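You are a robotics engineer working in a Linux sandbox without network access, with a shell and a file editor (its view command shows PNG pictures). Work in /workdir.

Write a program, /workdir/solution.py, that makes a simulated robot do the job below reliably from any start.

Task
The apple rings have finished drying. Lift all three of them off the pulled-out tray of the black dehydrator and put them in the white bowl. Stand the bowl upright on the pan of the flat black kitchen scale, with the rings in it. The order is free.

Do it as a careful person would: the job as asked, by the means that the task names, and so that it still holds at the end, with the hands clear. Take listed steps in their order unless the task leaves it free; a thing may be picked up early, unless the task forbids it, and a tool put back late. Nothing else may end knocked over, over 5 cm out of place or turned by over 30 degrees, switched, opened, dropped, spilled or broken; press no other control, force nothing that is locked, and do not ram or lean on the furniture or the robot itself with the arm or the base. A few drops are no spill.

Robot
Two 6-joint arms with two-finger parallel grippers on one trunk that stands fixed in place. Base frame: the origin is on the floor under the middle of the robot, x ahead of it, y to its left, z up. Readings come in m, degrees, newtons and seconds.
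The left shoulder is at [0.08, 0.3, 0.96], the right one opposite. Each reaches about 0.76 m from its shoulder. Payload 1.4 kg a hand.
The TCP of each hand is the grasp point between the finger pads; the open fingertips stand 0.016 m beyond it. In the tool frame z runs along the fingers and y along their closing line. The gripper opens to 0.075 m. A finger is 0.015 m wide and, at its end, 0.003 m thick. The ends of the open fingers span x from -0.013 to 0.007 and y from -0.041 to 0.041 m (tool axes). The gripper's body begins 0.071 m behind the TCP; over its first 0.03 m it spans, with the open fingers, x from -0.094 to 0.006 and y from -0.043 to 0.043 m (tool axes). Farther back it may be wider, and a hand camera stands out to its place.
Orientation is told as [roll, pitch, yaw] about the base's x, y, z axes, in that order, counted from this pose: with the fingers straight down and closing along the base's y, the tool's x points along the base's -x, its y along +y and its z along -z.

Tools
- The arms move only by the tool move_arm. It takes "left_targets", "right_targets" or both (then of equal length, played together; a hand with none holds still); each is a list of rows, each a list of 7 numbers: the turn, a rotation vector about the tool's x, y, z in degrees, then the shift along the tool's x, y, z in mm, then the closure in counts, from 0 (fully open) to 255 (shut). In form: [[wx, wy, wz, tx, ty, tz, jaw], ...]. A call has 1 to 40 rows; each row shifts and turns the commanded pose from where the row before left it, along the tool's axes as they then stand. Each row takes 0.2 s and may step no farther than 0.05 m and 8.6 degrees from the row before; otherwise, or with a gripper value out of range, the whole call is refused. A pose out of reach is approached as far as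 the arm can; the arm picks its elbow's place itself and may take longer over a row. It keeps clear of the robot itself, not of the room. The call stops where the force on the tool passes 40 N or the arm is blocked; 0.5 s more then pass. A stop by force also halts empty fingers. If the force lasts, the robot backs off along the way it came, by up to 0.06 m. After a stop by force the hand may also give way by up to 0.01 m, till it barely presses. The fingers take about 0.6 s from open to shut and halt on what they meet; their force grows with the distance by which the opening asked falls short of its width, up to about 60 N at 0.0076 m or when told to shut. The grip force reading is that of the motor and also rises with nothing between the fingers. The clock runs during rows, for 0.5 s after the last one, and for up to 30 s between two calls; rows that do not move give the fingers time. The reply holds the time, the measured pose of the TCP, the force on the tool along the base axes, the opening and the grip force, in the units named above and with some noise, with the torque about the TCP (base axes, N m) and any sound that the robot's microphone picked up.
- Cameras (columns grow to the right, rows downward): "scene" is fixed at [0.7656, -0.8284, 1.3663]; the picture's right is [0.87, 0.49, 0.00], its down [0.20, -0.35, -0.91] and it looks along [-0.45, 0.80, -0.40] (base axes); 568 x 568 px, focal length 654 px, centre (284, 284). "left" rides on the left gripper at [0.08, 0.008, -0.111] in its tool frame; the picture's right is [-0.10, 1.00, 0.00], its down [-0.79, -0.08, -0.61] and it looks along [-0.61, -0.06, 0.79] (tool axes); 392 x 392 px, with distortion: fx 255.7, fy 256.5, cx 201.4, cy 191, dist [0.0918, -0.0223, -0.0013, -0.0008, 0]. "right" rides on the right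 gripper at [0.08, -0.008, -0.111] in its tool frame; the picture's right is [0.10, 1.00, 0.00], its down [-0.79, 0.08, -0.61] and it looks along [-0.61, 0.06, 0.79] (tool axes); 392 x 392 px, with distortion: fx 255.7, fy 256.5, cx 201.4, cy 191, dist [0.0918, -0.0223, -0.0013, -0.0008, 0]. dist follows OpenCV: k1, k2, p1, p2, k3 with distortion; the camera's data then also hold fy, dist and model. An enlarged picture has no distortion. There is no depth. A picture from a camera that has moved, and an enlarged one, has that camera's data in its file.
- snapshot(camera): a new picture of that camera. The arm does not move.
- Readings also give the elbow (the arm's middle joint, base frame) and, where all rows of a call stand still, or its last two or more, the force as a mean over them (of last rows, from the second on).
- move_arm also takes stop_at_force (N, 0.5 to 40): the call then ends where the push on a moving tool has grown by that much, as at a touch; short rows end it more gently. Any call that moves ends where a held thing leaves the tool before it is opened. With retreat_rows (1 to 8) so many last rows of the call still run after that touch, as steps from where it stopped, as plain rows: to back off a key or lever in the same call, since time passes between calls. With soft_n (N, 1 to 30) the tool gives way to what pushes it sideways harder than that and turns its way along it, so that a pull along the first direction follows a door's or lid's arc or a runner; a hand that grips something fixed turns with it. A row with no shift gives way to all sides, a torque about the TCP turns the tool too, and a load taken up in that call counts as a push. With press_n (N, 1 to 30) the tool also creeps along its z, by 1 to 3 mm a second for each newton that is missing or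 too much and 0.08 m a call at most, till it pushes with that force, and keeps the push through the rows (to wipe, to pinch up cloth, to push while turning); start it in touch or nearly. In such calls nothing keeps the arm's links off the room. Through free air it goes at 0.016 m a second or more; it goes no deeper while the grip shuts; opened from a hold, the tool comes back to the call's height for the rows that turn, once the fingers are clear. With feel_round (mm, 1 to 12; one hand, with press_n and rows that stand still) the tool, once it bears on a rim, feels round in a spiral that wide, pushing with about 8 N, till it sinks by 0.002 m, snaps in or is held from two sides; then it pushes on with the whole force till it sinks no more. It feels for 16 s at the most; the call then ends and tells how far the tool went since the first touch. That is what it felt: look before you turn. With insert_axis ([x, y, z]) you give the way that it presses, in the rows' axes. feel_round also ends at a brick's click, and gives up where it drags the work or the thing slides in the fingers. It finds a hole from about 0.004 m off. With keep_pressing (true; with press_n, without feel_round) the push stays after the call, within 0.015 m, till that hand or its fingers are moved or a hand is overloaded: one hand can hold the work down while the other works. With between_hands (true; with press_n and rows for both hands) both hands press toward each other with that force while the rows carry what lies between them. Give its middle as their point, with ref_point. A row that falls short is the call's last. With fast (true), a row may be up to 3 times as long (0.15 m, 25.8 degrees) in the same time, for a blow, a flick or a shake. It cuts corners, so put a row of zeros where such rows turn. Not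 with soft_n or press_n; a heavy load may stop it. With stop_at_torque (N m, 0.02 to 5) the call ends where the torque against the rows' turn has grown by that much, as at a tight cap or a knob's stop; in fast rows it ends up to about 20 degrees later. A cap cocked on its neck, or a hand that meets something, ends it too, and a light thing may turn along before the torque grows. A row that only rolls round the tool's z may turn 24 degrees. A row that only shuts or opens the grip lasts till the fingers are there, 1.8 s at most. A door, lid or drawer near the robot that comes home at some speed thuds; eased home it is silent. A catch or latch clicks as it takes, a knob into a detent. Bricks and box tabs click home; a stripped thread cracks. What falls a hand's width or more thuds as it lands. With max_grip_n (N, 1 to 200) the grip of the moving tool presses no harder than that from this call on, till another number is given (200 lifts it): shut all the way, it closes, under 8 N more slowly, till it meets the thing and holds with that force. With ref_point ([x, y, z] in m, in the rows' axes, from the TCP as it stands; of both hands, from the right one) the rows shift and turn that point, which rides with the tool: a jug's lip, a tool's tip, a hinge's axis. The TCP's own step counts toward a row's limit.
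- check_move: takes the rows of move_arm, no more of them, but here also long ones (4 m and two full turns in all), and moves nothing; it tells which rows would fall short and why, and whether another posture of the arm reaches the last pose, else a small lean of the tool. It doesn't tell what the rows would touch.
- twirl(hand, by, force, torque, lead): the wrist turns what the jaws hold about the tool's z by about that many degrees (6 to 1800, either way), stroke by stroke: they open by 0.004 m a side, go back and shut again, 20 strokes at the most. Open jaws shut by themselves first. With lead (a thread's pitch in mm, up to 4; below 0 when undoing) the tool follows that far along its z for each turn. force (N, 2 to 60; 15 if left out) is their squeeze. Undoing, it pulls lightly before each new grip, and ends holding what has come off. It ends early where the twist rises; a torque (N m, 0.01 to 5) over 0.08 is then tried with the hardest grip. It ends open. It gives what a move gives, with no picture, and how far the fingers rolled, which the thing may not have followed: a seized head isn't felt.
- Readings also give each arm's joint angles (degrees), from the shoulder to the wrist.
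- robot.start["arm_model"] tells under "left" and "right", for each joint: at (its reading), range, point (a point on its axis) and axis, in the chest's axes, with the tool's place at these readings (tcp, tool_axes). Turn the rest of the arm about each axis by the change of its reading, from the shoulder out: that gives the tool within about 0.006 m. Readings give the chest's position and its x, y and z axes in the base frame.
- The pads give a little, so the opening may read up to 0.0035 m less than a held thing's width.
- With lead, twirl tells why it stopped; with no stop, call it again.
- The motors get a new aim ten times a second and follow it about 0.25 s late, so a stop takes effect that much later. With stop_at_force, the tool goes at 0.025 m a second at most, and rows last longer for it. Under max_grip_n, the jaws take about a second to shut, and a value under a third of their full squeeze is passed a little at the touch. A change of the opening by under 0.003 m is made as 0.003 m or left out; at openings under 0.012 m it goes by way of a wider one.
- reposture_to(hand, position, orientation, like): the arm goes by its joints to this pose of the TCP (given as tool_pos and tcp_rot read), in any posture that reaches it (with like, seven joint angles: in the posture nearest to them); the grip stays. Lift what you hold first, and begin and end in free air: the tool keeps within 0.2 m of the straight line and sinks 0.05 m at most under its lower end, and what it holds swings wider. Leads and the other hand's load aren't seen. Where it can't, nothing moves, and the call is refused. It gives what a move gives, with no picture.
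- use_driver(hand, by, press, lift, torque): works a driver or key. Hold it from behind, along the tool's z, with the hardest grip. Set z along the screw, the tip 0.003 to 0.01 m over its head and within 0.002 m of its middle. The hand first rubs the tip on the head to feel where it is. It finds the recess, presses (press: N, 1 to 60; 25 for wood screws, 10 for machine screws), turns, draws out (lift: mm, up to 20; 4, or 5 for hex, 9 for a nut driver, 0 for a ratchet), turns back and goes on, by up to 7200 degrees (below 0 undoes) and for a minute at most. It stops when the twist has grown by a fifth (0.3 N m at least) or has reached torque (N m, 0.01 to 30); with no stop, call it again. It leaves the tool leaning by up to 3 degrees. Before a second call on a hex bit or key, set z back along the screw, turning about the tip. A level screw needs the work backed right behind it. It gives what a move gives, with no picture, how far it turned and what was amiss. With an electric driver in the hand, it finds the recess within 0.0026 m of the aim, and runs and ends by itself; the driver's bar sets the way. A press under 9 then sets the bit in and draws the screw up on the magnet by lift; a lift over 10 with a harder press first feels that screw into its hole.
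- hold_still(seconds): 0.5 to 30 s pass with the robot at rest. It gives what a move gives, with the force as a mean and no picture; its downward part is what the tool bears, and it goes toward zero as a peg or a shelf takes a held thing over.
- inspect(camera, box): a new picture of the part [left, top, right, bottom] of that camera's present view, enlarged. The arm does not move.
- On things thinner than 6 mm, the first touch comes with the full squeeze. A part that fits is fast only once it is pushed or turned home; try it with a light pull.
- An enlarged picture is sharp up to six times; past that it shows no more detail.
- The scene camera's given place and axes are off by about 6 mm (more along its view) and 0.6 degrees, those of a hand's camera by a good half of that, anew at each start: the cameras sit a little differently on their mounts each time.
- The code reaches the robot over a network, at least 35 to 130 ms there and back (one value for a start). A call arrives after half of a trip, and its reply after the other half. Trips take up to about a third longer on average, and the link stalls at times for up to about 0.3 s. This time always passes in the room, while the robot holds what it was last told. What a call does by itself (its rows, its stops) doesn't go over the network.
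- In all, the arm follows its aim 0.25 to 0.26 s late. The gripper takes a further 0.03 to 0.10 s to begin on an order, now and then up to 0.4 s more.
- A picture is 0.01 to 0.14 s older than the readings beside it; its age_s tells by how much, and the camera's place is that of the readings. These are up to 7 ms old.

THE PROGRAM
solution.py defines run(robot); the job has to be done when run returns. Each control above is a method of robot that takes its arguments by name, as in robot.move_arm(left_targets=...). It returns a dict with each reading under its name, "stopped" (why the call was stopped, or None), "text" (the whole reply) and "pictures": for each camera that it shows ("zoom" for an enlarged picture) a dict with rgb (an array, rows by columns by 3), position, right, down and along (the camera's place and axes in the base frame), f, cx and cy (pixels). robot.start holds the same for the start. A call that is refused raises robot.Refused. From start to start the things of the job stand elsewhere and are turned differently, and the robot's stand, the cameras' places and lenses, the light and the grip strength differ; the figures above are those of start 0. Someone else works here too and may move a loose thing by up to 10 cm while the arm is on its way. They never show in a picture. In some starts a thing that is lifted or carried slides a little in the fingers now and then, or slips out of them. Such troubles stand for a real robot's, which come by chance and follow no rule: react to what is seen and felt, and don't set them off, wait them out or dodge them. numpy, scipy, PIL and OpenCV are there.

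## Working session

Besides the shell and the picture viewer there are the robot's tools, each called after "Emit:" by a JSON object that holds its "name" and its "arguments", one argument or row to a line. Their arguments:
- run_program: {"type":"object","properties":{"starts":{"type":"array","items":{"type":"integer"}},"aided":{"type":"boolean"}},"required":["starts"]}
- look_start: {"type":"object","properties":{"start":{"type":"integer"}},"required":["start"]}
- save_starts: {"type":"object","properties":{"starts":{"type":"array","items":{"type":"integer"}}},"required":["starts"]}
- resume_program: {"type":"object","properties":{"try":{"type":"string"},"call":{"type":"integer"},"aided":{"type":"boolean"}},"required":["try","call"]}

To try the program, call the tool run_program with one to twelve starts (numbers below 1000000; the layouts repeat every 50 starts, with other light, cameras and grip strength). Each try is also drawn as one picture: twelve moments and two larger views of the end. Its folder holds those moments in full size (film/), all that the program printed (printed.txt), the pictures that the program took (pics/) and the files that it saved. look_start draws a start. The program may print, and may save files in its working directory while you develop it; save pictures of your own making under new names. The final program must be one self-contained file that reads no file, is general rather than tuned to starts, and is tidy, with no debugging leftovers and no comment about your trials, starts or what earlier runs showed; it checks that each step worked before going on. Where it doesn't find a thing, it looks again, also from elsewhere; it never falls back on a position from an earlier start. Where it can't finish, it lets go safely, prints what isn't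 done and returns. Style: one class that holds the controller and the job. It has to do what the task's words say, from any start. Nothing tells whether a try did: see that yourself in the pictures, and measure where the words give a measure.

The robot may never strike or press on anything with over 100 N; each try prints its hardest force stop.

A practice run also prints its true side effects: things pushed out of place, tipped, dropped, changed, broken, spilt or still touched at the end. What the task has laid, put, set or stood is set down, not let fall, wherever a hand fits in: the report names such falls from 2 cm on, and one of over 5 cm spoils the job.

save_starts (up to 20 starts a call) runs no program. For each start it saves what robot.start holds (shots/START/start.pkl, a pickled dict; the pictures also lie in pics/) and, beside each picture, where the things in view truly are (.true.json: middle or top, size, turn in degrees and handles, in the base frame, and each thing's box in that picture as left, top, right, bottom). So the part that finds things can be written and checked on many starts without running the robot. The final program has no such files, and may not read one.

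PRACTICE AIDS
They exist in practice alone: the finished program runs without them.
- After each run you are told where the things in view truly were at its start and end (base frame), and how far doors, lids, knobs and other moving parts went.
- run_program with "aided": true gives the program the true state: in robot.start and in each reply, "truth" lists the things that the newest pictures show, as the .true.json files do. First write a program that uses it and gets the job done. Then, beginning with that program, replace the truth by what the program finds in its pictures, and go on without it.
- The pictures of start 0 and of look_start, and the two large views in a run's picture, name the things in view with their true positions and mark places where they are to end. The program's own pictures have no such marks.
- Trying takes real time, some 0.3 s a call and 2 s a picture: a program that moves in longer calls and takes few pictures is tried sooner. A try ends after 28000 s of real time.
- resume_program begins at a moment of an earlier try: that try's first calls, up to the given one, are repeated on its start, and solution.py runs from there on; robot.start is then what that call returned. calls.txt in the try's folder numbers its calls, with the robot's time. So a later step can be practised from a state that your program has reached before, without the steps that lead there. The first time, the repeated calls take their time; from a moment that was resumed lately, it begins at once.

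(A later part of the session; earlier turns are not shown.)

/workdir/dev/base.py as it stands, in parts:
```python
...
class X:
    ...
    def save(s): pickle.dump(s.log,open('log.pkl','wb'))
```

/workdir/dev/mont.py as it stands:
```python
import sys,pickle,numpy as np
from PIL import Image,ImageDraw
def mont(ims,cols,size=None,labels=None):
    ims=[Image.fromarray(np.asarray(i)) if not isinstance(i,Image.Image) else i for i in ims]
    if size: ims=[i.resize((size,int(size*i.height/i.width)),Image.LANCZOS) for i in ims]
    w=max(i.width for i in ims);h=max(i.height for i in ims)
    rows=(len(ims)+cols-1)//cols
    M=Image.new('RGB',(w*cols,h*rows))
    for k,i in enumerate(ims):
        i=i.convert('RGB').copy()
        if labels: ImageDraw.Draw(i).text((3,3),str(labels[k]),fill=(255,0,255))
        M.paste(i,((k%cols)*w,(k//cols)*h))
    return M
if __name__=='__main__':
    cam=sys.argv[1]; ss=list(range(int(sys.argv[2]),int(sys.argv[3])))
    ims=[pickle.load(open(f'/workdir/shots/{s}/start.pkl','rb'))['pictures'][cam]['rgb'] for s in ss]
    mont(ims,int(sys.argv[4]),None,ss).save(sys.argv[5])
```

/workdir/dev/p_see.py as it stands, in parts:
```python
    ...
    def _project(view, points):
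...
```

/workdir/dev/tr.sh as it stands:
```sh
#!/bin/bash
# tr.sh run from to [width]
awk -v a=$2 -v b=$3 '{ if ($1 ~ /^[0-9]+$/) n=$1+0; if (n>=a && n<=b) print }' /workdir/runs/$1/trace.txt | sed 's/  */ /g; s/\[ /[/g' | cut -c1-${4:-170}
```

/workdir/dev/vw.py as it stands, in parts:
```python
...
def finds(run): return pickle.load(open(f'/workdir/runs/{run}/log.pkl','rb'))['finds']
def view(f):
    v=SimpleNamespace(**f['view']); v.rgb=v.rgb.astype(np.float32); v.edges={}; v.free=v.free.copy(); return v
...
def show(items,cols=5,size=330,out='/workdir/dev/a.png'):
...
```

Emit:
{"name": "run_program", "arguments": {
  "starts": [52,54,55,56,57,58,59,61,64,65,66,67],
  "aided": true
}}

```text
start 52: the program ran to its end; ended at 228 s after 167 calls; force stops 0; side effects: none; picture: runs/009_start52/film.png
truly, at the start (base frame, m): apple ring middle [0.54, 0.195, 0.931], turned -90.0 degrees; apple ring middle [0.54, 0.3, 0.931], turned -90.0 degrees; apple ring middle [0.525, 0.11, 0.931], turned -90.0 degrees; used dish middle [0.528, -0.101, 0.944], turned 176.0 degrees; kitchen scale pan top [0.548, -0.28, 0.928], turned -90.0 degrees; kitchen scale tare button middle [0.444, -0.335, 0.929], slid to -0.0 (shut 0.0, open 0.002); kitchen scale middle [0.53, -0.28, 0.919], turned -90.0 degrees; top left unit drawer middle [0.608, 0.43, 0.781], slid to 0.0 (shut 0.0, open 0.475); bottom drying tray middle [0.657, 0.2, 0.931], turned -180.0 degrees; second left unit drawer middle [0.608, 0.43, 0.637], slid to -0.0 (shut 0.0, open 0.475); right middle cupboard door middle [0.409, -0.495, 0.511], turned to 0.0 degrees (shut 0.0, open 108.0)
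truly, at the end (base frame, m): apple ring middle [0.551, -0.287, 0.945], turned -145.0 degrees; used dish top [0.551, -0.281, 0.936], turned 141.0 degrees; apple ring middle [0.553, -0.283, 0.951], turned -170.0 degrees; apple ring middle [0.552, -0.28, 0.939], turned -150.0 degrees; used dish middle [0.551, -0.281, 0.962], turned 141.0 degrees; kitchen scale pan top [0.548, -0.28, 0.928], turned -90.0 degrees; kitchen scale tare button middle [0.444, -0.335, 0.929], slid to -0.0 (shut 0.0, open 0.002); kitchen scale middle [0.53, -0.28, 0.919], turned -90.0 degrees; bottom drying tray middle [0.657, 0.2, 0.931], turned 180.0 degrees; dehydrator door middle [0.697, 0.2, 1.243], turned to 192.0 degrees (shut 0.0, open 192.0)
truly, parts that move: kitchen scale tare button slides from 0 (shut) to 2 (open) mm: -0 at the start, -0 to -0 on the way, -0 at the end; top left unit drawer slides from 0 (shut) to 475 (open) mm: 0 at the start, 0 to 0 on the way, 0 at the end; second left unit drawer slides from 0 (shut) to 475 (open) mm: -0 at the start, -0 to -0 on the way, -0 at the end; right middle cupboard door turns from 0 (shut) to 108 (open) degrees: 0 at the start, 0 to 0 on the way, 0 at the end; dehydrator door turns from 0 (shut) to 192 (open) degrees: 192 at the start, 192 to 192 on the way, 192 at the end; left middle cupboard door turns from 0 (shut) to 108 (open) degrees: 0 at the start, 0 to 0 on the way, 0 at the end
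calls 167 pics 43 t 227.2 cal [True, True]

start 54: the program ran to its end; ended at 216 s after 169 calls; force stops 0; side effects: none; picture: runs/009_start54/film.png
truly, at the start (base frame, m): apple ring middle [0.54, 0.145, 0.931], turned -90.0 degrees; apple ring middle [0.54, 0.25, 0.931], turned -90.0 degrees; apple ring middle [0.525, 0.06, 0.931], turned -90.0 degrees; used dish middle [0.523, -0.147, 0.944], turned 7.0 degrees; kitchen scale pan top [0.548, -0.33, 0.928], turned -90.0 degrees; kitchen scale tare button middle [0.444, -0.385, 0.929], slid to -0.0 (shut 0.0, open 0.002); kitchen scale middle [0.53, -0.33, 0.919], turned -90.0 degrees; top left unit drawer middle [0.608, 0.38, 0.781], slid to 0.0 (shut 0.0, open 0.475); bottom drying tray middle [0.657, 0.15, 0.931], turned -180.0 degrees; second left unit drawer middle [0.608, 0.38, 0.637], slid to -0.0 (shut 0.0, open 0.475); cutting board middle [0.68, 0.525, 0.917], turned -87.0 degrees; left middle cupboard door middle [0.409, -0.095, 0.511], turned to 0.0 degrees (shut 0.0, open 108.0)
truly, at the end (base frame, m): apple ring middle [0.552, -0.337, 0.945], turned -155.0 degrees; used dish top [0.553, -0.332, 0.936], turned -32.0 degrees; apple ring middle [0.551, -0.337, 0.951], turned -169.0 degrees; apple ring middle [0.554, -0.333, 0.939], turned -152.0 degrees; used dish middle [0.553, -0.332, 0.962], turned -32.0 degrees; kitchen scale pan top [0.548, -0.33, 0.928], turned -90.0 degrees; kitchen scale tare button middle [0.444, -0.385, 0.929], slid to -0.0 (shut 0.0, open 0.002); kitchen scale middle [0.53, -0.33, 0.919], turned -90.0 degrees; bottom drying tray middle [0.657, 0.15, 0.931], turned 180.0 degrees
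truly, parts that move: kitchen scale tare button slides from 0 (shut) to 2 (open) mm: -0 at the start, -0 to -0 on the way, -0 at the end; top left unit drawer slides from 0 (shut) to 475 (open) mm: 0 at the start, 0 to 0 on the way, 0 at the end; second left unit drawer slides from 0 (shut) to 475 (open) mm: -0 at the start, -0 to -0 on the way, -0 at the end; left middle cupboard door turns from 0 (shut) to 108 (open) degrees: 0 at the start, 0 to 0 on the way, 0 at the end; dehydrator door turns from 0 (shut) to 192 (open) degrees: 192 at the start, 192 to 192 on the way, 192 at the end
calls 169 pics 43 t 215.0 cal [True, True]

start 55: the program ran to its end; ended at 292 s after 209 calls; force stops 0; side effects: none; picture: runs/009_start55/film.png
truly, at the start (base frame, m): apple ring middle [0.54, 0.195, 0.931], turned -90.0 degrees; used dish top [0.526, -0.106, 0.918], turned 2.0 degrees; apple ring middle [0.54, 0.3, 0.931], turned -90.0 degrees; apple ring middle [0.525, 0.11, 0.931], turned -90.0 degrees; used dish middle [0.526, -0.106, 0.944], turned 2.0 degrees; kitchen scale pan top [0.548, -0.28, 0.928], turned -90.0 degrees; kitchen scale tare button middle [0.444, -0.335, 0.929], slid to -0.0 (shut 0.0, open 0.002); kitchen scale middle [0.53, -0.28, 0.919], turned -90.0 degrees; top left unit drawer middle [0.608, 0.43, 0.781], slid to 0.0 (shut 0.0, open 0.475); bottom drying tray middle [0.657, 0.2, 0.931], turned -180.0 degrees; second left unit drawer middle [0.608, 0.43, 0.637], slid to -0.0 (shut 0.0, open 0.475); right middle cupboard door middle [0.409, -0.495, 0.511], turned to 0.0 degrees (shut 0.0, open 108.0)
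truly, at the end (base frame, m): apple ring middle [0.552, -0.283, 0.945], turned -149.0 degrees; apple ring middle [0.551, -0.292, 0.951], turned -149.0 degrees; apple ring middle [0.551, -0.284, 0.939], turned -148.0 degrees; used dish middle [0.55, -0.283, 0.962], turned -33.0 degrees; kitchen scale tare button middle [0.444, -0.335, 0.929], slid to -0.0 (shut 0.0, open 0.002); kitchen scale middle [0.53, -0.28, 0.919], turned -90.0 degrees; bottom drying tray middle [0.658, 0.201, 0.931], turned 180.0 degrees
truly, parts that move: kitchen scale tare button slides from 0 (shut) to 2 (open) mm: -0 at the start, -0 to -0 on the way, -0 at the end; top left unit drawer slides from 0 (shut) to 475 (open) mm: 0 at the start, 0 to 0 on the way, 0 at the end; second left unit drawer slides from 0 (shut) to 475 (open) mm: -0 at the start, -0 to -0 on the way, -0 at the end; right middle cupboard door turns from 0 (shut) to 108 (open) degrees: 0 at the start, 0 to 0 on the way, 0 at the end; dehydrator door turns from 0 (shut) to 192 (open) degrees: 192 at the start, 192 to 192 on the way, 192 at the end; left middle cupboard door turns from 0 (shut) to 108 (open) degrees: 0 at the start, 0 to 0 on the way, 0 at the end
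Trying again, as the left arm stopped: stopped in row 5 (left hand): the held thing left the tool; the commanded pose is now the measured one.
Trying again, as the left arm stopped: stopped in row 7 (left hand): the held thing left the tool; the commanded pose is now the measured one.
calls 209 pics 52 t 290.8 cal [True, True]

start 56: the program ran to its end; ended at 170 s after 133 calls; force stops 0; side effects: none; picture: runs/009_start56/film.png
truly, at the start (base frame, m): apple ring middle [0.54, 0.195, 0.931], turned -90.0 degrees; apple ring middle [0.54, 0.3, 0.931], turned -90.0 degrees; apple ring middle [0.525, 0.11, 0.931], turned -90.0 degrees; used dish middle [0.506, -0.098, 0.944], turned -86.0 degrees; kitchen scale pan top [0.548, -0.28, 0.928], turned -90.0 degrees; kitchen scale tare button middle [0.444, -0.335, 0.929], slid to -0.0 (shut 0.0, open 0.002); kitchen scale middle [0.53, -0.28, 0.919], turned -90.0 degrees; top left unit drawer middle [0.608, 0.43, 0.781], slid to 0.0 (shut 0.0, open 0.475); bottom drying tray middle [0.657, 0.2, 0.931], turned -180.0 degrees; second left unit drawer middle [0.608, 0.43, 0.637], slid to -0.0 (shut 0.0, open 0.475); right middle cupboard door middle [0.409, -0.495, 0.511], turned to 0.0 degrees (shut 0.0, open 108.0)
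truly, at the end (base frame, m): apple ring middle [0.557, -0.284, 0.945], turned -138.0 degrees; used dish top [0.555, -0.278, 0.936], turned -110.0 degrees; apple ring middle [0.557, -0.287, 0.951], turned -161.0 degrees; apple ring middle [0.555, -0.28, 0.939], turned -138.0 degrees; used dish middle [0.555, -0.278, 0.962], turned -110.0 degrees; kitchen scale tare button middle [0.444, -0.335, 0.929], slid to -0.0 (shut 0.0, open 0.002); kitchen scale middle [0.53, -0.28, 0.919], turned -90.0 degrees; bottom drying tray middle [0.657, 0.2, 0.931], turned -180.0 degrees
truly, parts that move: kitchen scale tare button slides from 0 (shut) to 2 (open) mm: -0 at the start, -0 to -0 on the way, -0 at the end; top left unit drawer slides from 0 (shut) to 475 (open) mm: 0 at the start, 0 to 0 on the way, 0 at the end; second left unit drawer slides from 0 (shut) to 475 (open) mm: -0 at the start, -0 to -0 on the way, -0 at the end; right middle cupboard door turns from 0 (shut) to 108 (open) degrees: 0 at the start, 0 to 0 on the way, 0 at the end; dehydrator door turns from 0 (shut) to 192 (open) degrees: 192 at the start, 192 to 192 on the way, 192 at the end
calls 133 pics 33 t 169.7 cal [True, True]

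start 57: the program ran to its end; ended at 222 s after 166 calls; force stops 0; side effects: none; picture: runs/009_start57/film.png
truly, at the start (base frame, m): apple ring middle [0.54, 0.145, 0.931], turned -90.0 degrees; used dish top [0.479, -0.144, 0.918], turned -173.0 degrees; apple ring middle [0.54, 0.25, 0.931], turned -90.0 degrees; apple ring middle [0.525, 0.06, 0.931], turned -90.0 degrees; used dish middle [0.479, -0.144, 0.944], turned -173.0 degrees; kitchen scale pan top [0.548, -0.33, 0.928], turned -90.0 degrees; kitchen scale tare button middle [0.444, -0.385, 0.929], slid to -0.0 (shut 0.0, open 0.002); kitchen scale middle [0.53, -0.33, 0.919], turned -90.0 degrees; top left unit drawer middle [0.608, 0.38, 0.781], slid to 0.0 (shut 0.0, open 0.475); bottom drying tray middle [0.657, 0.15, 0.931], turned -180.0 degrees; second left unit drawer middle [0.608, 0.38, 0.637], slid to -0.0 (shut 0.0, open 0.475); cutting board middle [0.68, 0.525, 0.917], turned -87.0 degrees; left middle cupboard door middle [0.409, -0.095, 0.511], turned to 0.0 degrees (shut 0.0, open 108.0)
truly, at the end (base frame, m): apple ring middle [0.558, -0.338, 0.945], turned -146.0 degrees; used dish top [0.556, -0.333, 0.936], turned 155.0 degrees; apple ring middle [0.562, -0.339, 0.951], turned -162.0 degrees; apple ring middle [0.556, -0.335, 0.939], turned -149.0 degrees; used dish middle [0.556, -0.333, 0.962], turned 155.0 degrees; kitchen scale tare button middle [0.444, -0.385, 0.929], slid to -0.0 (shut 0.0, open 0.002); kitchen scale middle [0.53, -0.33, 0.919], turned -90.0 degrees; bottom drying tray middle [0.657, 0.15, 0.931], turned -180.0 degrees
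truly, parts that move: kitchen scale tare button slides from 0 (shut) to 2 (open) mm: -0 at the start, -0 to -0 on the way, -0 at the end; top left unit drawer slides from 0 (shut) to 475 (open) mm: 0 at the start, 0 to 0 on the way, 0 at the end; second left unit drawer slides from 0 (shut) to 475 (open) mm: -0 at the start, -0 to -0 on the way, -0 at the end; left middle cupboard door turns from 0 (shut) to 108 (open) degrees: 0 at the start, 0 to 0 on the way, 0 at the end; dehydrator door turns from 0 (shut) to 192 (open) degrees: 192 at the start, 192 to 192 on the way, 192 at the end
calls 166 pics 42 t 221.1 cal [True, True]

start 58: the program ran to its end; ended at 178 s after 136 calls; force stops 0; side effects: none; picture: runs/009_start58/film.png
truly, at the start (base frame, m): apple ring middle [0.49, 0.145, 0.931], turned -90.0 degrees; apple ring middle [0.49, 0.25, 0.931], turned -90.0 degrees; apple ring middle [0.475, 0.06, 0.931], turned -90.0 degrees; used dish middle [0.43, -0.152, 0.944], turned 177.0 degrees; kitchen scale pan top [0.498, -0.33, 0.928], turned -90.0 degrees; kitchen scale tare button middle [0.394, -0.385, 0.929], slid to -0.0 (shut 0.0, open 0.002); kitchen scale middle [0.48, -0.33, 0.919], turned -90.0 degrees; bottom drying tray middle [0.607, 0.15, 0.931], turned -180.0 degrees; top left unit drawer middle [0.558, 0.38, 0.781], slid to 0.0 (shut 0.0, open 0.475); cutting board middle [0.63, 0.525, 0.917], turned -87.0 degrees; dehydrator door middle [0.647, 0.15, 1.243], turned to 192.0 degrees (shut 0.0, open 192.0)
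truly, at the end (base frame, m): apple ring middle [0.502, -0.339, 0.945], turned -150.0 degrees; apple ring middle [0.503, -0.347, 0.951], turned -148.0 degrees; apple ring middle [0.504, -0.335, 0.939], turned -149.0 degrees; used dish middle [0.502, -0.334, 0.962], turned 146.0 degrees; kitchen scale tare button middle [0.394, -0.385, 0.929], slid to -0.0 (shut 0.0, open 0.002); kitchen scale middle [0.48, -0.33, 0.919], turned -90.0 degrees; bottom drying tray middle [0.607, 0.15, 0.931], turned -180.0 degrees; dehydrator door middle [0.647, 0.15, 1.243], turned to 192.0 degrees (shut 0.0, open 192.0); cutting board middle [0.63, 0.525, 0.917], turned -87.0 degrees
truly, parts that move: kitchen scale tare button slides from 0 (shut) to 2 (open) mm: -0 at the start, -0 to -0 on the way, -0 at the end; top left unit drawer slides from 0 (shut) to 475 (open) mm: 0 at the start, 0 to 0 on the way, 0 at the end; dehydrator door turns from 0 (shut) to 192 (open) degrees: 192 at the start, 192 to 192 on the way, 192 at the end; left middle cupboard door turns from 0 (shut) to 108 (open) degrees: 0 at the start, 0 to 0 on the way, 0 at the end; second left unit drawer slides from 0 (shut) to 475 (open) mm: -0 at the start, -0 to -0 on the way, -0 at the end
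calls 136 pics 34 t 177.1 cal [True, True]

start 59: the program ran to its end; ended at 211 s after 161 calls; force stops 0; side effects: none; picture: runs/009_start59/film.png
truly, at the start (base frame, m): apple ring middle [0.59, 0.195, 0.931], turned -90.0 degrees; apple ring middle [0.59, 0.3, 0.931], turned -90.0 degrees; apple ring middle [0.575, 0.11, 0.931], turned -90.0 degrees; used dish middle [0.552, -0.1, 0.944], turned -175.0 degrees; kitchen scale pan top [0.598, -0.28, 0.928], turned -90.0 degrees; kitchen scale tare button middle [0.494, -0.335, 0.929], slid to -0.0 (shut 0.0, open 0.002); kitchen scale middle [0.58, -0.28, 0.919], turned -90.0 degrees; top left unit drawer middle [0.658, 0.43, 0.781], slid to 0.0 (shut 0.0, open 0.475); bottom drying tray middle [0.707, 0.2, 0.931], turned -180.0 degrees; right middle cupboard door middle [0.459, -0.495, 0.511], turned to 0.0 degrees (shut 0.0, open 108.0)
truly, at the end (base frame, m): apple ring middle [0.606, -0.293, 0.945], turned -133.0 degrees; used dish top [0.605, -0.288, 0.936], turned 155.0 degrees; apple ring middle [0.605, -0.299, 0.951], turned -161.0 degrees; apple ring middle [0.605, -0.29, 0.939], turned -134.0 degrees; used dish middle [0.605, -0.288, 0.962], turned 155.0 degrees; kitchen scale pan top [0.598, -0.28, 0.928], turned -90.0 degrees; kitchen scale tare button middle [0.494, -0.335, 0.929], slid to -0.0 (shut 0.0, open 0.002); kitchen scale middle [0.58, -0.28, 0.919], turned -90.0 degrees; bottom drying tray middle [0.707, 0.2, 0.931], turned -180.0 degrees
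truly, parts that move: kitchen scale tare button slides from 0 (shut) to 2 (open) mm: -0 at the start, -0 to -0 on the way, -0 at the end; top left unit drawer slides from 0 (shut) to 475 (open) mm: 0 at the start, 0 to 0 on the way, 0 at the end; right middle cupboard door turns from 0 (shut) to 108 (open) degrees: 0 at the start, 0 to 0 on the way, 0 at the end; dehydrator door turns from 0 (shut) to 192 (open) degrees: 192 at the start, 192 to 192 on the way, 192 at the end; left middle cupboard door turns from 0 (shut) to 108 (open) degrees: 0 at the start, 0 to 0 on the way, 0 at the end; second left unit drawer slides from 0 (shut) to 475 (open) mm: -0 at the start, -0 to -0 on the way, -0 at the end
calls 161 pics 42 t 210.2 cal [True, True]

start 61: the program ran to its end; ended at 256 s after 190 calls; force stops 0; side effects: none; picture: runs/009_start61/film.png
truly, at the start (base frame, m): apple ring middle [0.49, 0.145, 0.931], turned -90.0 degrees; apple ring middle [0.49, 0.25, 0.931], turned -90.0 degrees; apple ring middle [0.475, 0.06, 0.931], turned -90.0 degrees; used dish middle [0.504, -0.153, 0.944], turned -2.0 degrees; kitchen scale pan top [0.498, -0.33, 0.928], turned -90.0 degrees; kitchen scale tare button middle [0.394, -0.385, 0.929], slid to -0.0 (shut 0.0, open 0.002); kitchen scale middle [0.48, -0.33, 0.919], turned -90.0 degrees; bottom drying tray middle [0.607, 0.15, 0.931], turned -180.0 degrees; top left unit drawer middle [0.558, 0.38, 0.781], slid to 0.0 (shut 0.0, open 0.475); cutting board middle [0.63, 0.525, 0.917], turned -87.0 degrees; dehydrator door middle [0.647, 0.15, 1.243], turned to 192.0 degrees (shut 0.0, open 192.0)
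truly, at the end (base frame, m): apple ring middle [0.495, -0.326, 0.939], turned -154.0 degrees; used dish top [0.495, -0.326, 0.936], turned -48.0 degrees; apple ring middle [0.496, -0.329, 0.951], turned -171.0 degrees; apple ring middle [0.496, -0.332, 0.945], turned -153.0 degrees; used dish middle [0.495, -0.326, 0.962], turned -48.0 degrees; kitchen scale pan top [0.498, -0.33, 0.928], turned -90.0 degrees; kitchen scale tare button middle [0.394, -0.385, 0.929], slid to -0.0 (shut 0.0, open 0.002); kitchen scale middle [0.48, -0.33, 0.919], turned -90.0 degrees; bottom drying tray middle [0.607, 0.15, 0.931], turned -180.0 degrees; dehydrator door middle [0.647, 0.15, 1.243], turned to 192.0 degrees (shut 0.0, open 192.0)
truly, parts that move: kitchen scale tare button slides from 0 (shut) to 2 (open) mm: -0 at the start, -0 to -0 on the way, -0 at the end; top left unit drawer slides from 0 (shut) to 475 (open) mm: 0 at the start, 0 to 0 on the way, 0 at the end; dehydrator door turns from 0 (shut) to 192 (open) degrees: 192 at the start, 192 to 192 on the way, 192 at the end; left middle cupboard door turns from 0 (shut) to 108 (open) degrees: 0 at the start, 0 to 0 on the way, 0 at the end; second left unit drawer slides from 0 (shut) to 475 (open) mm: -0 at the start, -0 to -0 on the way, -0 at the end
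Trying again, as the right arm stopped: stopped in row 6 (right hand): the held thing left the tool; the commanded pose is now the measured one.
calls 190 pics 47 t 254.9 cal [True, True]

start 64: the program ran to its end; ended at 216 s after 167 calls; force stops 0; side effects: none; picture: runs/009_start64/film.png
truly, at the start (base frame, m): apple ring middle [0.54, 0.145, 0.931], turned -90.0 degrees; apple ring middle [0.54, 0.25, 0.931], turned -90.0 degrees; apple ring middle [0.525, 0.06, 0.931], turned -90.0 degrees; used dish middle [0.52, -0.153, 0.944], turned -88.0 degrees; kitchen scale pan top [0.548, -0.33, 0.928], turned -90.0 degrees; kitchen scale tare button middle [0.444, -0.385, 0.929], slid to -0.0 (shut 0.0, open 0.002); kitchen scale middle [0.53, -0.33, 0.919], turned -90.0 degrees; top left unit drawer middle [0.608, 0.38, 0.781], slid to 0.0 (shut 0.0, open 0.475); bottom drying tray middle [0.657, 0.15, 0.931], turned -180.0 degrees; second left unit drawer middle [0.608, 0.38, 0.637], slid to -0.0 (shut 0.0, open 0.475); cutting board middle [0.68, 0.525, 0.917], turned -87.0 degrees; left middle cupboard door middle [0.409, -0.095, 0.511], turned to 0.0 degrees (shut 0.0, open 108.0)
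truly, at the end (base frame, m): apple ring middle [0.577, -0.344, 0.95], turned -155.0 degrees; apple ring middle [0.554, -0.33, 0.951], turned -78.0 degrees; used dish middle [0.558, -0.336, 0.962], turned -121.0 degrees; kitchen scale tare button middle [0.444, -0.385, 0.929], slid to -0.0 (shut 0.0, open 0.002); kitchen scale middle [0.53, -0.33, 0.919], turned -90.0 degrees; bottom drying tray middle [0.657, 0.15, 0.931], turned -180.0 degrees; top left unit drawer middle [0.608, 0.38, 0.781], slid to 0.0 (shut 0.0, open 0.475)
truly, parts that move: kitchen scale tare button slides from 0 (shut) to 2 (open) mm: -0 at the start, -0 to -0 on the way, -0 at the end; top left unit drawer slides from 0 (shut) to 475 (open) mm: 0 at the start, 0 to 0 on the way, 0 at the end; second left unit drawer slides from 0 (shut) to 475 (open) mm: -0 at the start, -0 to -0 on the way, -0 at the end; left middle cupboard door turns from 0 (shut) to 108 (open) degrees: 0 at the start, 0 to 0 on the way, 0 at the end; dehydrator door turns from 0 (shut) to 192 (open) degrees: 192 at the start, 192 to 192 on the way, 192 at the end
calls 167 pics 43 t 216.0 cal [True, True]

start 65: the program ran to its end; ended at 167 s after 126 calls; force stops 0; side effects: none; picture: runs/009_start65/film.png
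truly, at the start (base frame, m): apple ring middle [0.49, 0.245, 0.931], turned -90.0 degrees; apple ring middle [0.49, 0.35, 0.931], turned -90.0 degrees; apple ring middle [0.475, 0.16, 0.931], turned -90.0 degrees; used dish middle [0.521, -0.047, 0.944], turned 89.0 degrees; kitchen scale pan top [0.498, -0.23, 0.928], turned -90.0 degrees; kitchen scale tare button middle [0.394, -0.285, 0.929], slid to -0.0 (shut 0.0, open 0.002); bottom drying tray middle [0.607, 0.25, 0.931], turned -180.0 degrees; kitchen scale middle [0.48, -0.23, 0.919], turned -90.0 degrees; top left unit drawer middle [0.558, 0.48, 0.781], slid to 0.0 (shut 0.0, open 0.475); dehydrator door middle [0.647, 0.25, 1.243], turned to 192.0 degrees (shut 0.0, open 192.0)
truly, at the end (base frame, m): apple ring middle [0.507, -0.234, 0.939], turned -131.0 degrees; used dish top [0.507, -0.233, 0.936], turned 58.0 degrees; apple ring middle [0.51, -0.245, 0.951], turned -179.0 degrees; apple ring middle [0.507, -0.238, 0.945], turned -135.0 degrees; used dish middle [0.507, -0.233, 0.962], turned 58.0 degrees; kitchen scale pan top [0.498, -0.23, 0.928], turned -90.0 degrees; kitchen scale tare button middle [0.394, -0.285, 0.929], slid to -0.0 (shut 0.0, open 0.002); kitchen scale middle [0.48, -0.23, 0.919], turned -90.0 degrees; bottom drying tray middle [0.607, 0.25, 0.931], turned -180.0 degrees; dehydrator door middle [0.647, 0.25, 1.243], turned to 192.0 degrees (shut 0.0, open 192.0)
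truly, parts that move: kitchen scale tare button slides from 0 (shut) to 2 (open) mm: -0 at the start, -0 to -0 on the way, -0 at the end; top left unit drawer slides from 0 (shut) to 475 (open) mm: 0 at the start, 0 to 0 on the way, 0 at the end; dehydrator door turns from 0 (shut) to 192 (open) degrees: 192 at the start, 192 to 192 on the way, 192 at the end; second left unit drawer slides from 0 (shut) to 475 (open) mm: -0 at the start, -0 to -0 on the way, -0 at the end
calls 126 pics 33 t 166.3 cal [True, True]

start 66: the program ran to its end; ended at 179 s after 131 calls; force stops 0; side effects: none; picture: runs/009_start66/film.png
truly, at the start (base frame, m): apple ring middle [0.54, 0.245, 0.931], turned -90.0 degrees; apple ring middle [0.54, 0.35, 0.931], turned -90.0 degrees; apple ring middle [0.525, 0.16, 0.931], turned -90.0 degrees; used dish middle [0.452, -0.04, 0.944], turned -175.0 degrees; kitchen scale pan top [0.548, -0.23, 0.928], turned -90.0 degrees; kitchen scale tare button middle [0.444, -0.285, 0.929], slid to -0.0 (shut 0.0, open 0.002); kitchen scale middle [0.53, -0.23, 0.919], turned -90.0 degrees; bottom drying tray middle [0.657, 0.25, 0.931], turned -180.0 degrees; top left unit drawer middle [0.608, 0.48, 0.781], slid to 0.0 (shut 0.0, open 0.475); right middle cupboard door middle [0.409, -0.445, 0.511], turned to 0.0 degrees (shut 0.0, open 108.0); second left unit drawer middle [0.608, 0.48, 0.637], slid to -0.0 (shut 0.0, open 0.475)
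truly, at the end (base frame, m): apple ring middle [0.556, -0.238, 0.951], turned -171.0 degrees; used dish middle [0.557, -0.234, 0.962], turned 157.0 degrees; kitchen scale tare button middle [0.444, -0.285, 0.929], slid to -0.0 (shut 0.0, open 0.002); kitchen scale middle [0.53, -0.23, 0.919], turned -90.0 degrees; bottom drying tray middle [0.657, 0.25, 0.931], turned -180.0 degrees; dehydrator door middle [0.697, 0.25, 1.243], turned to 192.0 degrees (shut 0.0, open 192.0)
truly, parts that move: kitchen scale tare button slides from 0 (shut) to 2 (open) mm: -0 at the start, -0 to -0 on the way, -0 at the end; top left unit drawer slides from 0 (shut) to 475 (open) mm: 0 at the start, 0 to 0 on the way, 0 at the end; right middle cupboard door turns from 0 (shut) to 108 (open) degrees: 0 at the start, 0 to 0 on the way, 0 at the end; second left unit drawer slides from 0 (shut) to 475 (open) mm: -0 at the start, -0 to -0 on the way, -0 at the end; dehydrator door turns from 0 (shut) to 192 (open) degrees: 192 at the start, 192 to 192 on the way, 192 at the end; left middle cupboard door turns from 0 (shut) to 108 (open) degrees: 0 at the start, 0 to 0 on the way, 0 at the end
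calls 131 pics 35 t 178.8 cal [True, True]

start 67: the program ran to its end; ended at 209 s after 161 calls; force stops 0; side effects: none; picture: runs/009_start67/film.png
truly, at the start (base frame, m): apple ring middle [0.59, 0.245, 0.931], turned -90.0 degrees; apple ring middle [0.59, 0.35, 0.931], turned -90.0 degrees; apple ring middle [0.575, 0.16, 0.931], turned -90.0 degrees; used dish middle [0.487, -0.039, 0.944], turned 94.0 degrees; kitchen scale pan top [0.598, -0.23, 0.928], turned -90.0 degrees; kitchen scale tare button middle [0.494, -0.285, 0.929], slid to -0.0 (shut 0.0, open 0.002); kitchen scale middle [0.58, -0.23, 0.919], turned -90.0 degrees; bottom drying tray middle [0.707, 0.25, 0.931], turned -180.0 degrees; top left unit drawer middle [0.658, 0.48, 0.781], slid to 0.0 (shut 0.0, open 0.475); right middle cupboard door middle [0.459, -0.445, 0.511], turned to 0.0 degrees (shut 0.0, open 108.0)
truly, at the end (base frame, m): apple ring middle [0.587, -0.234, 0.945], turned -137.0 degrees; apple ring middle [0.588, -0.238, 0.951], turned -179.0 degrees; apple ring middle [0.584, -0.231, 0.939], turned -130.0 degrees; used dish middle [0.583, -0.23, 0.962], turned 69.0 degrees; kitchen scale pan top [0.598, -0.23, 0.928], turned -90.0 degrees; kitchen scale tare button middle [0.494, -0.285, 0.929], slid to -0.0 (shut 0.0, open 0.002); kitchen scale middle [0.58, -0.23, 0.919], turned -90.0 degrees; bottom drying tray middle [0.707, 0.25, 0.931], turned 180.0 degrees
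truly, parts that move: kitchen scale tare button slides from 0 (shut) to 2 (open) mm: -0 at the start, -0 to -0 on the way, -0 at the end; top left unit drawer slides from 0 (shut) to 475 (open) mm: 0 at the start, 0 to 0 on the way, 0 at the end; right middle cupboard door turns from 0 (shut) to 108 (open) degrees: 0 at the start, 0 to 0 on the way, 0 at the end; dehydrator door turns from 0 (shut) to 192 (open) degrees: 192 at the start, 192 to 192 on the way, 192 at the end; left middle cupboard door turns from 0 (shut) to 108 (open) degrees: 0 at the start, 0 to 0 on the way, 0 at the end; second left unit drawer slides from 0 (shut) to 475 (open) mm: -0 at the start, -0 to -0 on the way, -0 at the end
Trying again, as the left arm stopped: stopped in row 3 (left hand): the held thing left the tool; the commanded pose is now the measured one.
calls 161 pics 39 t 208.5 cal [True, True]
```

```bash
cd /workdir; cat > dev/slip.sh <<'E'
#!/bin/bash
# slip.sh run before after
for n in $(grep '!!' /workdir/runs/$1/trace.txt | awk '{print $1}' | uniq); do /workdir/dev/tr.sh $1 $((n-${2:-3})) $((n+${3:-9})) ${4:-150} | grep -v '!!.*stopped\|CLEAR_H\|grip . 75' | sed 's/TEXT.*sound/SOUND/'; echo ---; done
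E
chmod +x dev/slip.sh; dev/slip.sh 009_start55 3 8;  dev/slip.sh 009_start67 3 8; dev/slip.sh 009_start61 3 9; grep -h TEXT runs/009_start55/trace.txt | head -1 | cut -c1-700
```

```text
84 t117 grip l 0 -> w58.2 F5.3
86 t119 go l [534.6 198.6 973.7] tilt38 n2 err [0.1 -0.7 -2.5] 0.8deg trail [2.1 -2.4 8.6] w58.2
86 t119 _PUT_RING left
 TEXT time: 122.2 | left_tool_pos: [0.5018, 0.0994, 0.9814] | left_tcp_rot: [-3.7, -42.8, -21.7] | left_wrist_force: [-3.7, 1.2, -1.9] | left_wrist_to
87 t122 go l [498.7 99.8 979.9] tilt40 n1 err [3.1 -0.4 1.5] 0.8deg trail [0. 0. 0.] w28.4
88 t124 go l [501.8 99.4 1025.7] tilt41 n1 err [-0.7 -1.1 -3.1] 0.3deg trail [0.7 1.1 3.1] w0.0
89 t126 go l [534.6 198.6 1022.6] tilt38 n1 err [-1.2 1.7 4.7] 0.7deg trail [1.9 -0.6 -1.6] w0.0
91 t130 go l [534.6 198.6 945.7] tilt38 n2 err [1.5 -0.6 0.4] 0.4deg trail [-2.4 0.5 -6.7] w0.0
92 t132 grip l 30 -> w30.0 F0.1
94 t134 go l [536.1 196.2 1035. ] tilt39 n2 err [0.6 0.3 -1.6] 0.6deg trail [-0.1 0.4 6.1] w30.0
---
108 t150 grip l 0 -> w63.7 F4.2
110 t152 go l [534.3 303.1 974.1] tilt38 n2 err [1.6 0.1 0.6] 0.4deg trail [1.3 0.3 8.9] w63.7
110 t152 _PUT_RING left
 TEXT time: 154.4 | left_tool_pos: [0.5003, 0.1647, 0.984] | left_tcp_rot: [-3.7, -41.7, -14.7] | left_wrist_force: [-1.7, 1.3, -1.7] | left_wrist_tor
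111 t154 go l [484. 104.4 979.9] tilt40 n1 err [16.3 60.3 4.1] 7.6deg trail [0. 0. 0.] w53.1
112 t156 go l [500.3 164.7 1026.1] tilt40 n1 err [-1.1 1.1 -4.2] 0.6deg trail [1.1 -1.1 4.2] w26.0
113 t159 go l [534.3 303.1 1021.9] tilt38 n1 err [1.6 -1.9 4.3] 0.9deg trail [-0.5 0.8 -0.1] w0.0
115 t163 go l [534.3 303.1 946.1] tilt38 n2 err [0.2 -0.4 1. ] 0.2deg trail [-0.9 0.7 -6.6] w0.0
116 t164 grip l 30 -> w30.0 F0.1
117 t166 go l [534.6 303.4 1035. ] tilt38 n1 err [-0.1 -0.5 -10. ] 1.0deg trail [-0.9 0.5 3.7] w30.0
119 t170 go l [300. 299.9 1055. ] tilt15 n1 err [4.4 0. 1.7] 0.4deg trail [-4.7 0.8 -0.6] w74.3
119 t170 _LOOK_FOR_RINGS
---
80 t94 go l [584.6 348. 965.8] tilt38 n2 err [0.9 -0.9 0.8] 0.5deg trail [2.3 0.3 6.8] w63.7
80 t94 _PUT_RING left
81 t96 go l [519.5 134.8 972.8] tilt40 n1 err [2. 2.4 -0.1] 0.3deg trail [0.3 -2.2 6.9] w63.7
 TEXT time: 98.1 | left_tool_pos: [0.5216, 0.136, 1.012] | left_tcp_rot: [-2.2, -38.6, -18.3] | left_wrist_force: [-3.0, 1.1, -1.2] | left_wrist_torqu
82 t98 go l [521.5 137.2 1012.8] tilt40 n1 err [0.1 -1.2 -0.8] 0.3deg trail [0. 0. 0.] w50.0
83 t102 go l [584.6 348. 1012. ] tilt38 n1 err [-1.4 -1.5 2.6] 0.5deg trail [1.4 1.5 -2.6] w0.0
85 t105 go l [584.6 348. 937.8] tilt38 n2 err [0.9 0.3 0.4] 0.2deg trail [-0.8 1.2 -8.6] w0.0
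86 t106 grip l 30 -> w30.0 F0.0
87 t108 go l [585.9 347.8 1035. ] tilt38 n1 err [-1.2 0. -5.4] 0.2deg trail [0. 1.7 -2.5] w30.0
89 t112 go l [300.1 300. 1055. ] tilt15 n1 err [4.2 0.7 -2.7] 0.3deg trail [-5. 1. 0.2] w74.8
89 t112 _LOOK_FOR_RINGS
90 t112 FIND s ring [542.6 154.4 934.9] s0.96 tilt[6.3 -1.5] e[0.6 22.4 -3.1]; ('true', [0.542, 0.132, 0.935], 7)
---
28 t43 go r [435.1 -163.8 989. ] tilt18 n3 err [0.8 0.1 -3.3] 0.6deg trail [12.7 6.1 19.6] w11.5
29 t43 HELD s0.70 foot [-3.9 52.1 73.2] tilt [-0.1 -0.3] ([0.505, -0.152, 0.956], 0)
 TEXT time: 45.8 | left_tool_pos: [0.3071, 0.2977, 1.0507] | left_tcp_rot: [0.4, -16.8, -0.5] | left_wrist_force: [-0.5, 0.1, -0.7] | left_wrist_torqu
30 t46 go r [344.7 -137.2 989.6] tilt17 n1 err [31.3 -1.1 16.8] 4.9deg trail [0. 0. 0.] w0.0
31 t47 go r [376. -138.3 1035. ] tilt22 n1 err [-0.1 0.7 1.9] 0.3deg trail [0.1 -0.7 -1.9] w0.0
33 t51 go r [299.8 -300. 1055. ] tilt15 n1 err [3.8 3.3 -2.6] 0.5deg trail [-3.6 -3.9 0.6] w74.9
33 t51 _BRING_BOWL
34 t53 go l [418.9 17.7 1085.3] tilt30 n1 err [2.3 3.7 4.3] 0.8deg trail [-7.4 -3.4 -2.5] w74.9
35 t53 FIND l bowl [459.7 -145. 911. ] s0.77 tilt[0.2 -0.5] e[-4.3 -6. 1. ];
35 t53 ROOM 0.10000000000000006 [-0.035, -0.035, -0.035, -0.035, -0.035, -0.035] [[0.464, -0.139, 0.944]]
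36 t56 go l [299.8 300. 1055. ] tilt15 n1 err [1.6 -6.8 -0.9] 0.6deg trail [-9. 3.4 -1.6] w74.9
37 t57 go r [375. -312.8 1089.2] tilt15 n1 err [-3.7 -0.9 0.6] 0.7deg trail [0.3 -2.9 0.2] w74.9
38 t57 FIND r scale [487.7 -327.6 930. ] s0.82 tilt[0. -1.8] e[7.7 2.4 2. ];
39 t63 go r [450.7 -153.9 1091.3] tilt25 n1 err [0.4 -3.5 1.6] 1.4deg trail [-0.1 0.6 -1.3] w74.9
---
      TEXT time: 122.2 | left_tool_pos: [0.5018, 0.0994, 0.9814] | left_tcp_rot: [-3.7, -42.8, -21.7] | left_wrist_force: [-3.7, 1.2, -1.9] | left_wrist_torque: [0.01, -0.03, -0.01] | left_grip_width: 0.0284 | left_gripper_force: 0.0 | left_joint angles: [23.4, 18.3, 0.0, 90.8, 28.1, 87.5, 1.3] | left_elbow: [0.154, 0.2589, 1.211] | right_tool_pos: [0.3007, -0.2979, 1.0527] | right_tcp_rot: [0.0, -12.6, 0.1] | right_wrist_force: [-0.3, -0.4, -0.4] | right_wrist_torque: [-0.02, 0.0, -0.02] | right_grip_width: 0.0748 | right_gripper_force: 0.0 | right_joint angles: [0.5, -6.5, 0.0, 93.0, 80.8, 90.0, 0.3] | right_elbow: [0.05, -0.3, 1.2223] | left joints allow a turn about the tool's z of: [120
```

```bash
cd /workdir/dev; cat > ends.py <<'E'
from vw import *
import glob
ims=[];lab=[]
for d in sorted(glob.glob(f'/workdir/runs/{sys.argv[1]}_start*'),key=lambda s:int(s.split('start')[1])):
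    run=d.split('/')[-1]
    f=[f for f in finds(run) if f['model']=='bowl' and f['fits'] and f['within']==.25][-1]; v=view(f)
    c=J._project(v,f['fits'][0][0][:3]+[0,0,.04]).round().astype(int)
    im=np.pad(v.rgb.astype(np.uint8),((100,100),(100,100),(0,0)))[c[1]:c[1]+200,c[0]:c[0]+200]
    ims.append(np.ascontiguousarray(im));lab.append(run)
mont(ims,6,250,lab).save('/workdir/dev/a.png')
E
python3 ends.py 009; cd ..; grep -h "grip l 0" runs/009*/trace.txt | awk '{print $7,$8}' | tr '\n' ';'; echo; grep -h "HELD" runs/009*/trace.txt | awk '{print $4}' | sort | head -8 | tr '\n' ' '; grep -h SHOWS runs/009*/trace.txt | awk '{print $4}' | sort | uniq -c
```

```text
w58.5 F4.5;w59.3 F3.7;w64.0 F4.7;w58.6 F4.7;w57.6 F8.6;w63.8 F3.5;w58.9 F3.2;w58.2 F5.3;w63.7 F4.2;w58.9 F3.0;w58.2 F6.0;w57.5 F8.0;w59.1 F3.5;w63.7 F4.2;w58.3 F5.8;w58.3 F5.9;w63.7 F4.3;w58.6 F6.3;w58.6 F5.6;w57.8 F5.5;w56.4 F2.8;w59.2 F2.7;w63.6 F3.5;w59.8 F2.6;w58.6 F5.7;w63.6 F4.4;w58.1 F4.9;w58.1 F5.0;w58.3 F4.7;w58.5 F6.1;w58.5 F5.7;w58.5 F5.6;w59.5 F2.7;w57.1 F14.8;w63.6 F3.6;w58.3 F5.7;w57.8 F8.3;w63.7 F3.7;w57.8 F7.6;
s0.58 s0.59 s0.59 s0.61 s0.61 s0.62 s0.63 s0.63      12 True
```

View /workdir/dev/a.png

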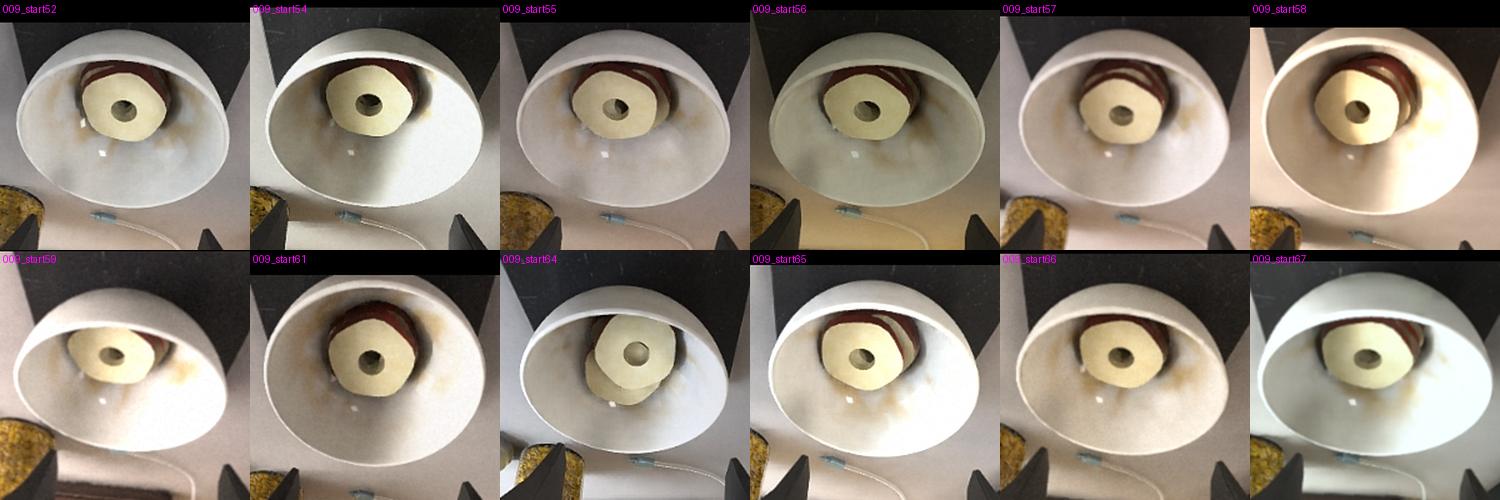

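```bash
cd /workdir; n=$(grep _PUT_RING runs/009_start64/trace.txt | awk '{print $1}' | tr '\n' ' '); echo $n; python3 - <<'E'
import sys; sys.path.insert(0,'/workdir/dev')
from vw import *
ns=[]
for f in finds('009_start64'):
    if f['model']=='bowl' and f['view']['camera']=='left' and f['within']==.14: ns.append(f['n']); print(f['n'],[(t['centre'],t.get('tilt')) for t in f['truth'] if t['name']=='apple ring' and 'centre' in t])
ms=[f['n'] for f in finds('009_start67') if f['model']=='ring' and 90<f['n']<106]
print(ms)
show([('009_start64',ns[1:][-3:]),('009_start67',ms[:3])],6,270)
E
dev/tr.sh 009_start67 91 106 150 | grep -v " go "
```

```text
65 88 113
11 [([0.54, 0.145, 0.931], 1), ([0.54, 0.25, 0.931], 1), ([0.525, 0.06, 0.931], 1)]
69 [([0.54, 0.145, 0.931], 1), ([0.54, 0.25, 0.931], 1), ([0.451, -0.102, 0.999], 3)]
94 [([0.449, -0.105, 0.995], 4), ([0.54, 0.25, 0.931], 1), ([0.461, -0.116, 0.921], 0)]
117 [([0.466, -0.122, 0.927], 0), ([0.46, -0.107, 0.999], 3), ([0.461, -0.116, 0.921], 0)]
[92, 94, 97, 100]
92 t114 FIND l ring [538.7 139.5 935.4] s0.95 tilt[8.6 -0.4] e[-3.3 7.5 -2.6]; ('true', [0.542, 0.132, 0.935], 7)
92 t114 _PICK_RING left
94 t116 FIND l ring [538.8 139.4 934.2] s0.95 tilt[8.6 -0.6] e[-3.2 7.4 -3.8]; ('true', [0.542, 0.132, 0.935], 7)
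97 t119 FIND l ring [542.8 139.1 932.6] s0.95 tilt[8.5 -0.6] e[0.8 7.1 -5.4]; ('true', [0.542, 0.132, 0.935], 7)
100 t121 FIND l ring [543.6 137.8 931.7] s0.97 tilt[8.1 -0.8] e[1.6 5.8 -6.3]; ('true', [0.542, 0.132, 0.935], 7)
104 t126 grip l 0 -> w57.8 F7.6
106 t128 _PUT_RING left
```

View /workdir/dev/a.png

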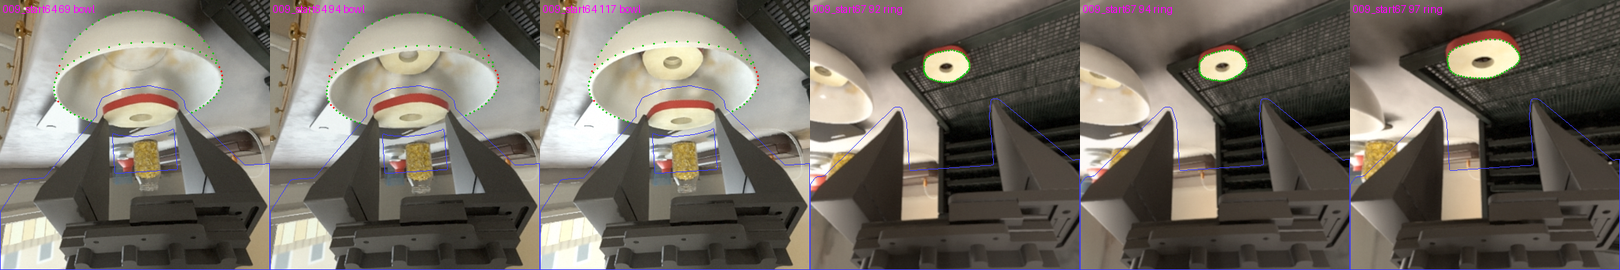

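```bash
cd /workdir; dev/tr.sh 009_start64 117 124 160; dev/tr.sh 009_start64 94 101 160; python3 - <<'E'
import sys; sys.path.insert(0,'/workdir/dev')
from vw import *
last=None
for f in finds('009_start64'):
    s=sorted((t['centre'],t.get('tilt')) for t in f['truth'] if t['name'] in('apple ring','used dish') and 'centre' in t)
    if 117<f['n']<140 and s!=last: print(f['n'],s)
    last=s
E
```

```text
117 t144 FIND l bowl [459.3 -121.3 918.7] s0.82 tilt[0.8 -0.9] e[-2.7 -4.3 8.7];
118 t147 go l [460.1 -122.3 964.3] tilt36 n1 err [-1.3 0.9 2.2] 0.6deg trail [0.3 -2.7 -4.8] w58.3
119 t148 grip l 66 -> w66.4 F0.1
121 t151 go l [425.7 -86. 1045.1] tilt36 n2 err [-1.7 1. -1.5] 0.7deg trail [0.2 1.1 8.6] w66.4
122 t153 grip l 75 -> w75.1 F0.1
122 t153 _LOOK_FOR_RINGS
123 t153 FIND s ring [337.7 223.2 906.2] s0.60 tilt[-0.4 6.6] e[-123.3 339.2 -17.8];
124 t156 go l [309. 224.8 1063.7] tilt15 n1 err [0.8 0.8 7. ] 0.6deg trail [-0.2 0.4 0.6] w75.1
94 t116 FIND l bowl [459.2 -119.8 919. ] s0.81 tilt[1.2 -1. ] e[-2.8 -2.8 9. ];
97 t121 go l [460.5 -120.9 960.7] tilt36 n3 err [0.7 -1.3 -1.3] 0.1deg trail [1.9 2.2 -2.4] w58.1
98 t122 grip l 66 -> w66.2 F0.1
99 t124 go l [426.1 -84.7 1041.4] tilt36 n1 err [-0.5 0.1 -11.2] 1.1deg trail [1.7 2.4 10.3] w66.2
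100 t125 grip l 75 -> w75.1 F0.0
100 t125 _PICK_RING left
101 t128 go l [481.1 253. 1068.1] tilt25 n1 err [-0.7 3.5 11.1] 1.3deg trail [2. -1.1 -2.1] w75.1
123 [([0.461, -0.116, 0.921], 0), ([0.462, -0.117, 0.944], 0), ([0.465, -0.122, 0.927], 0), ([0.471, -0.125, 0.933], 0)]
```

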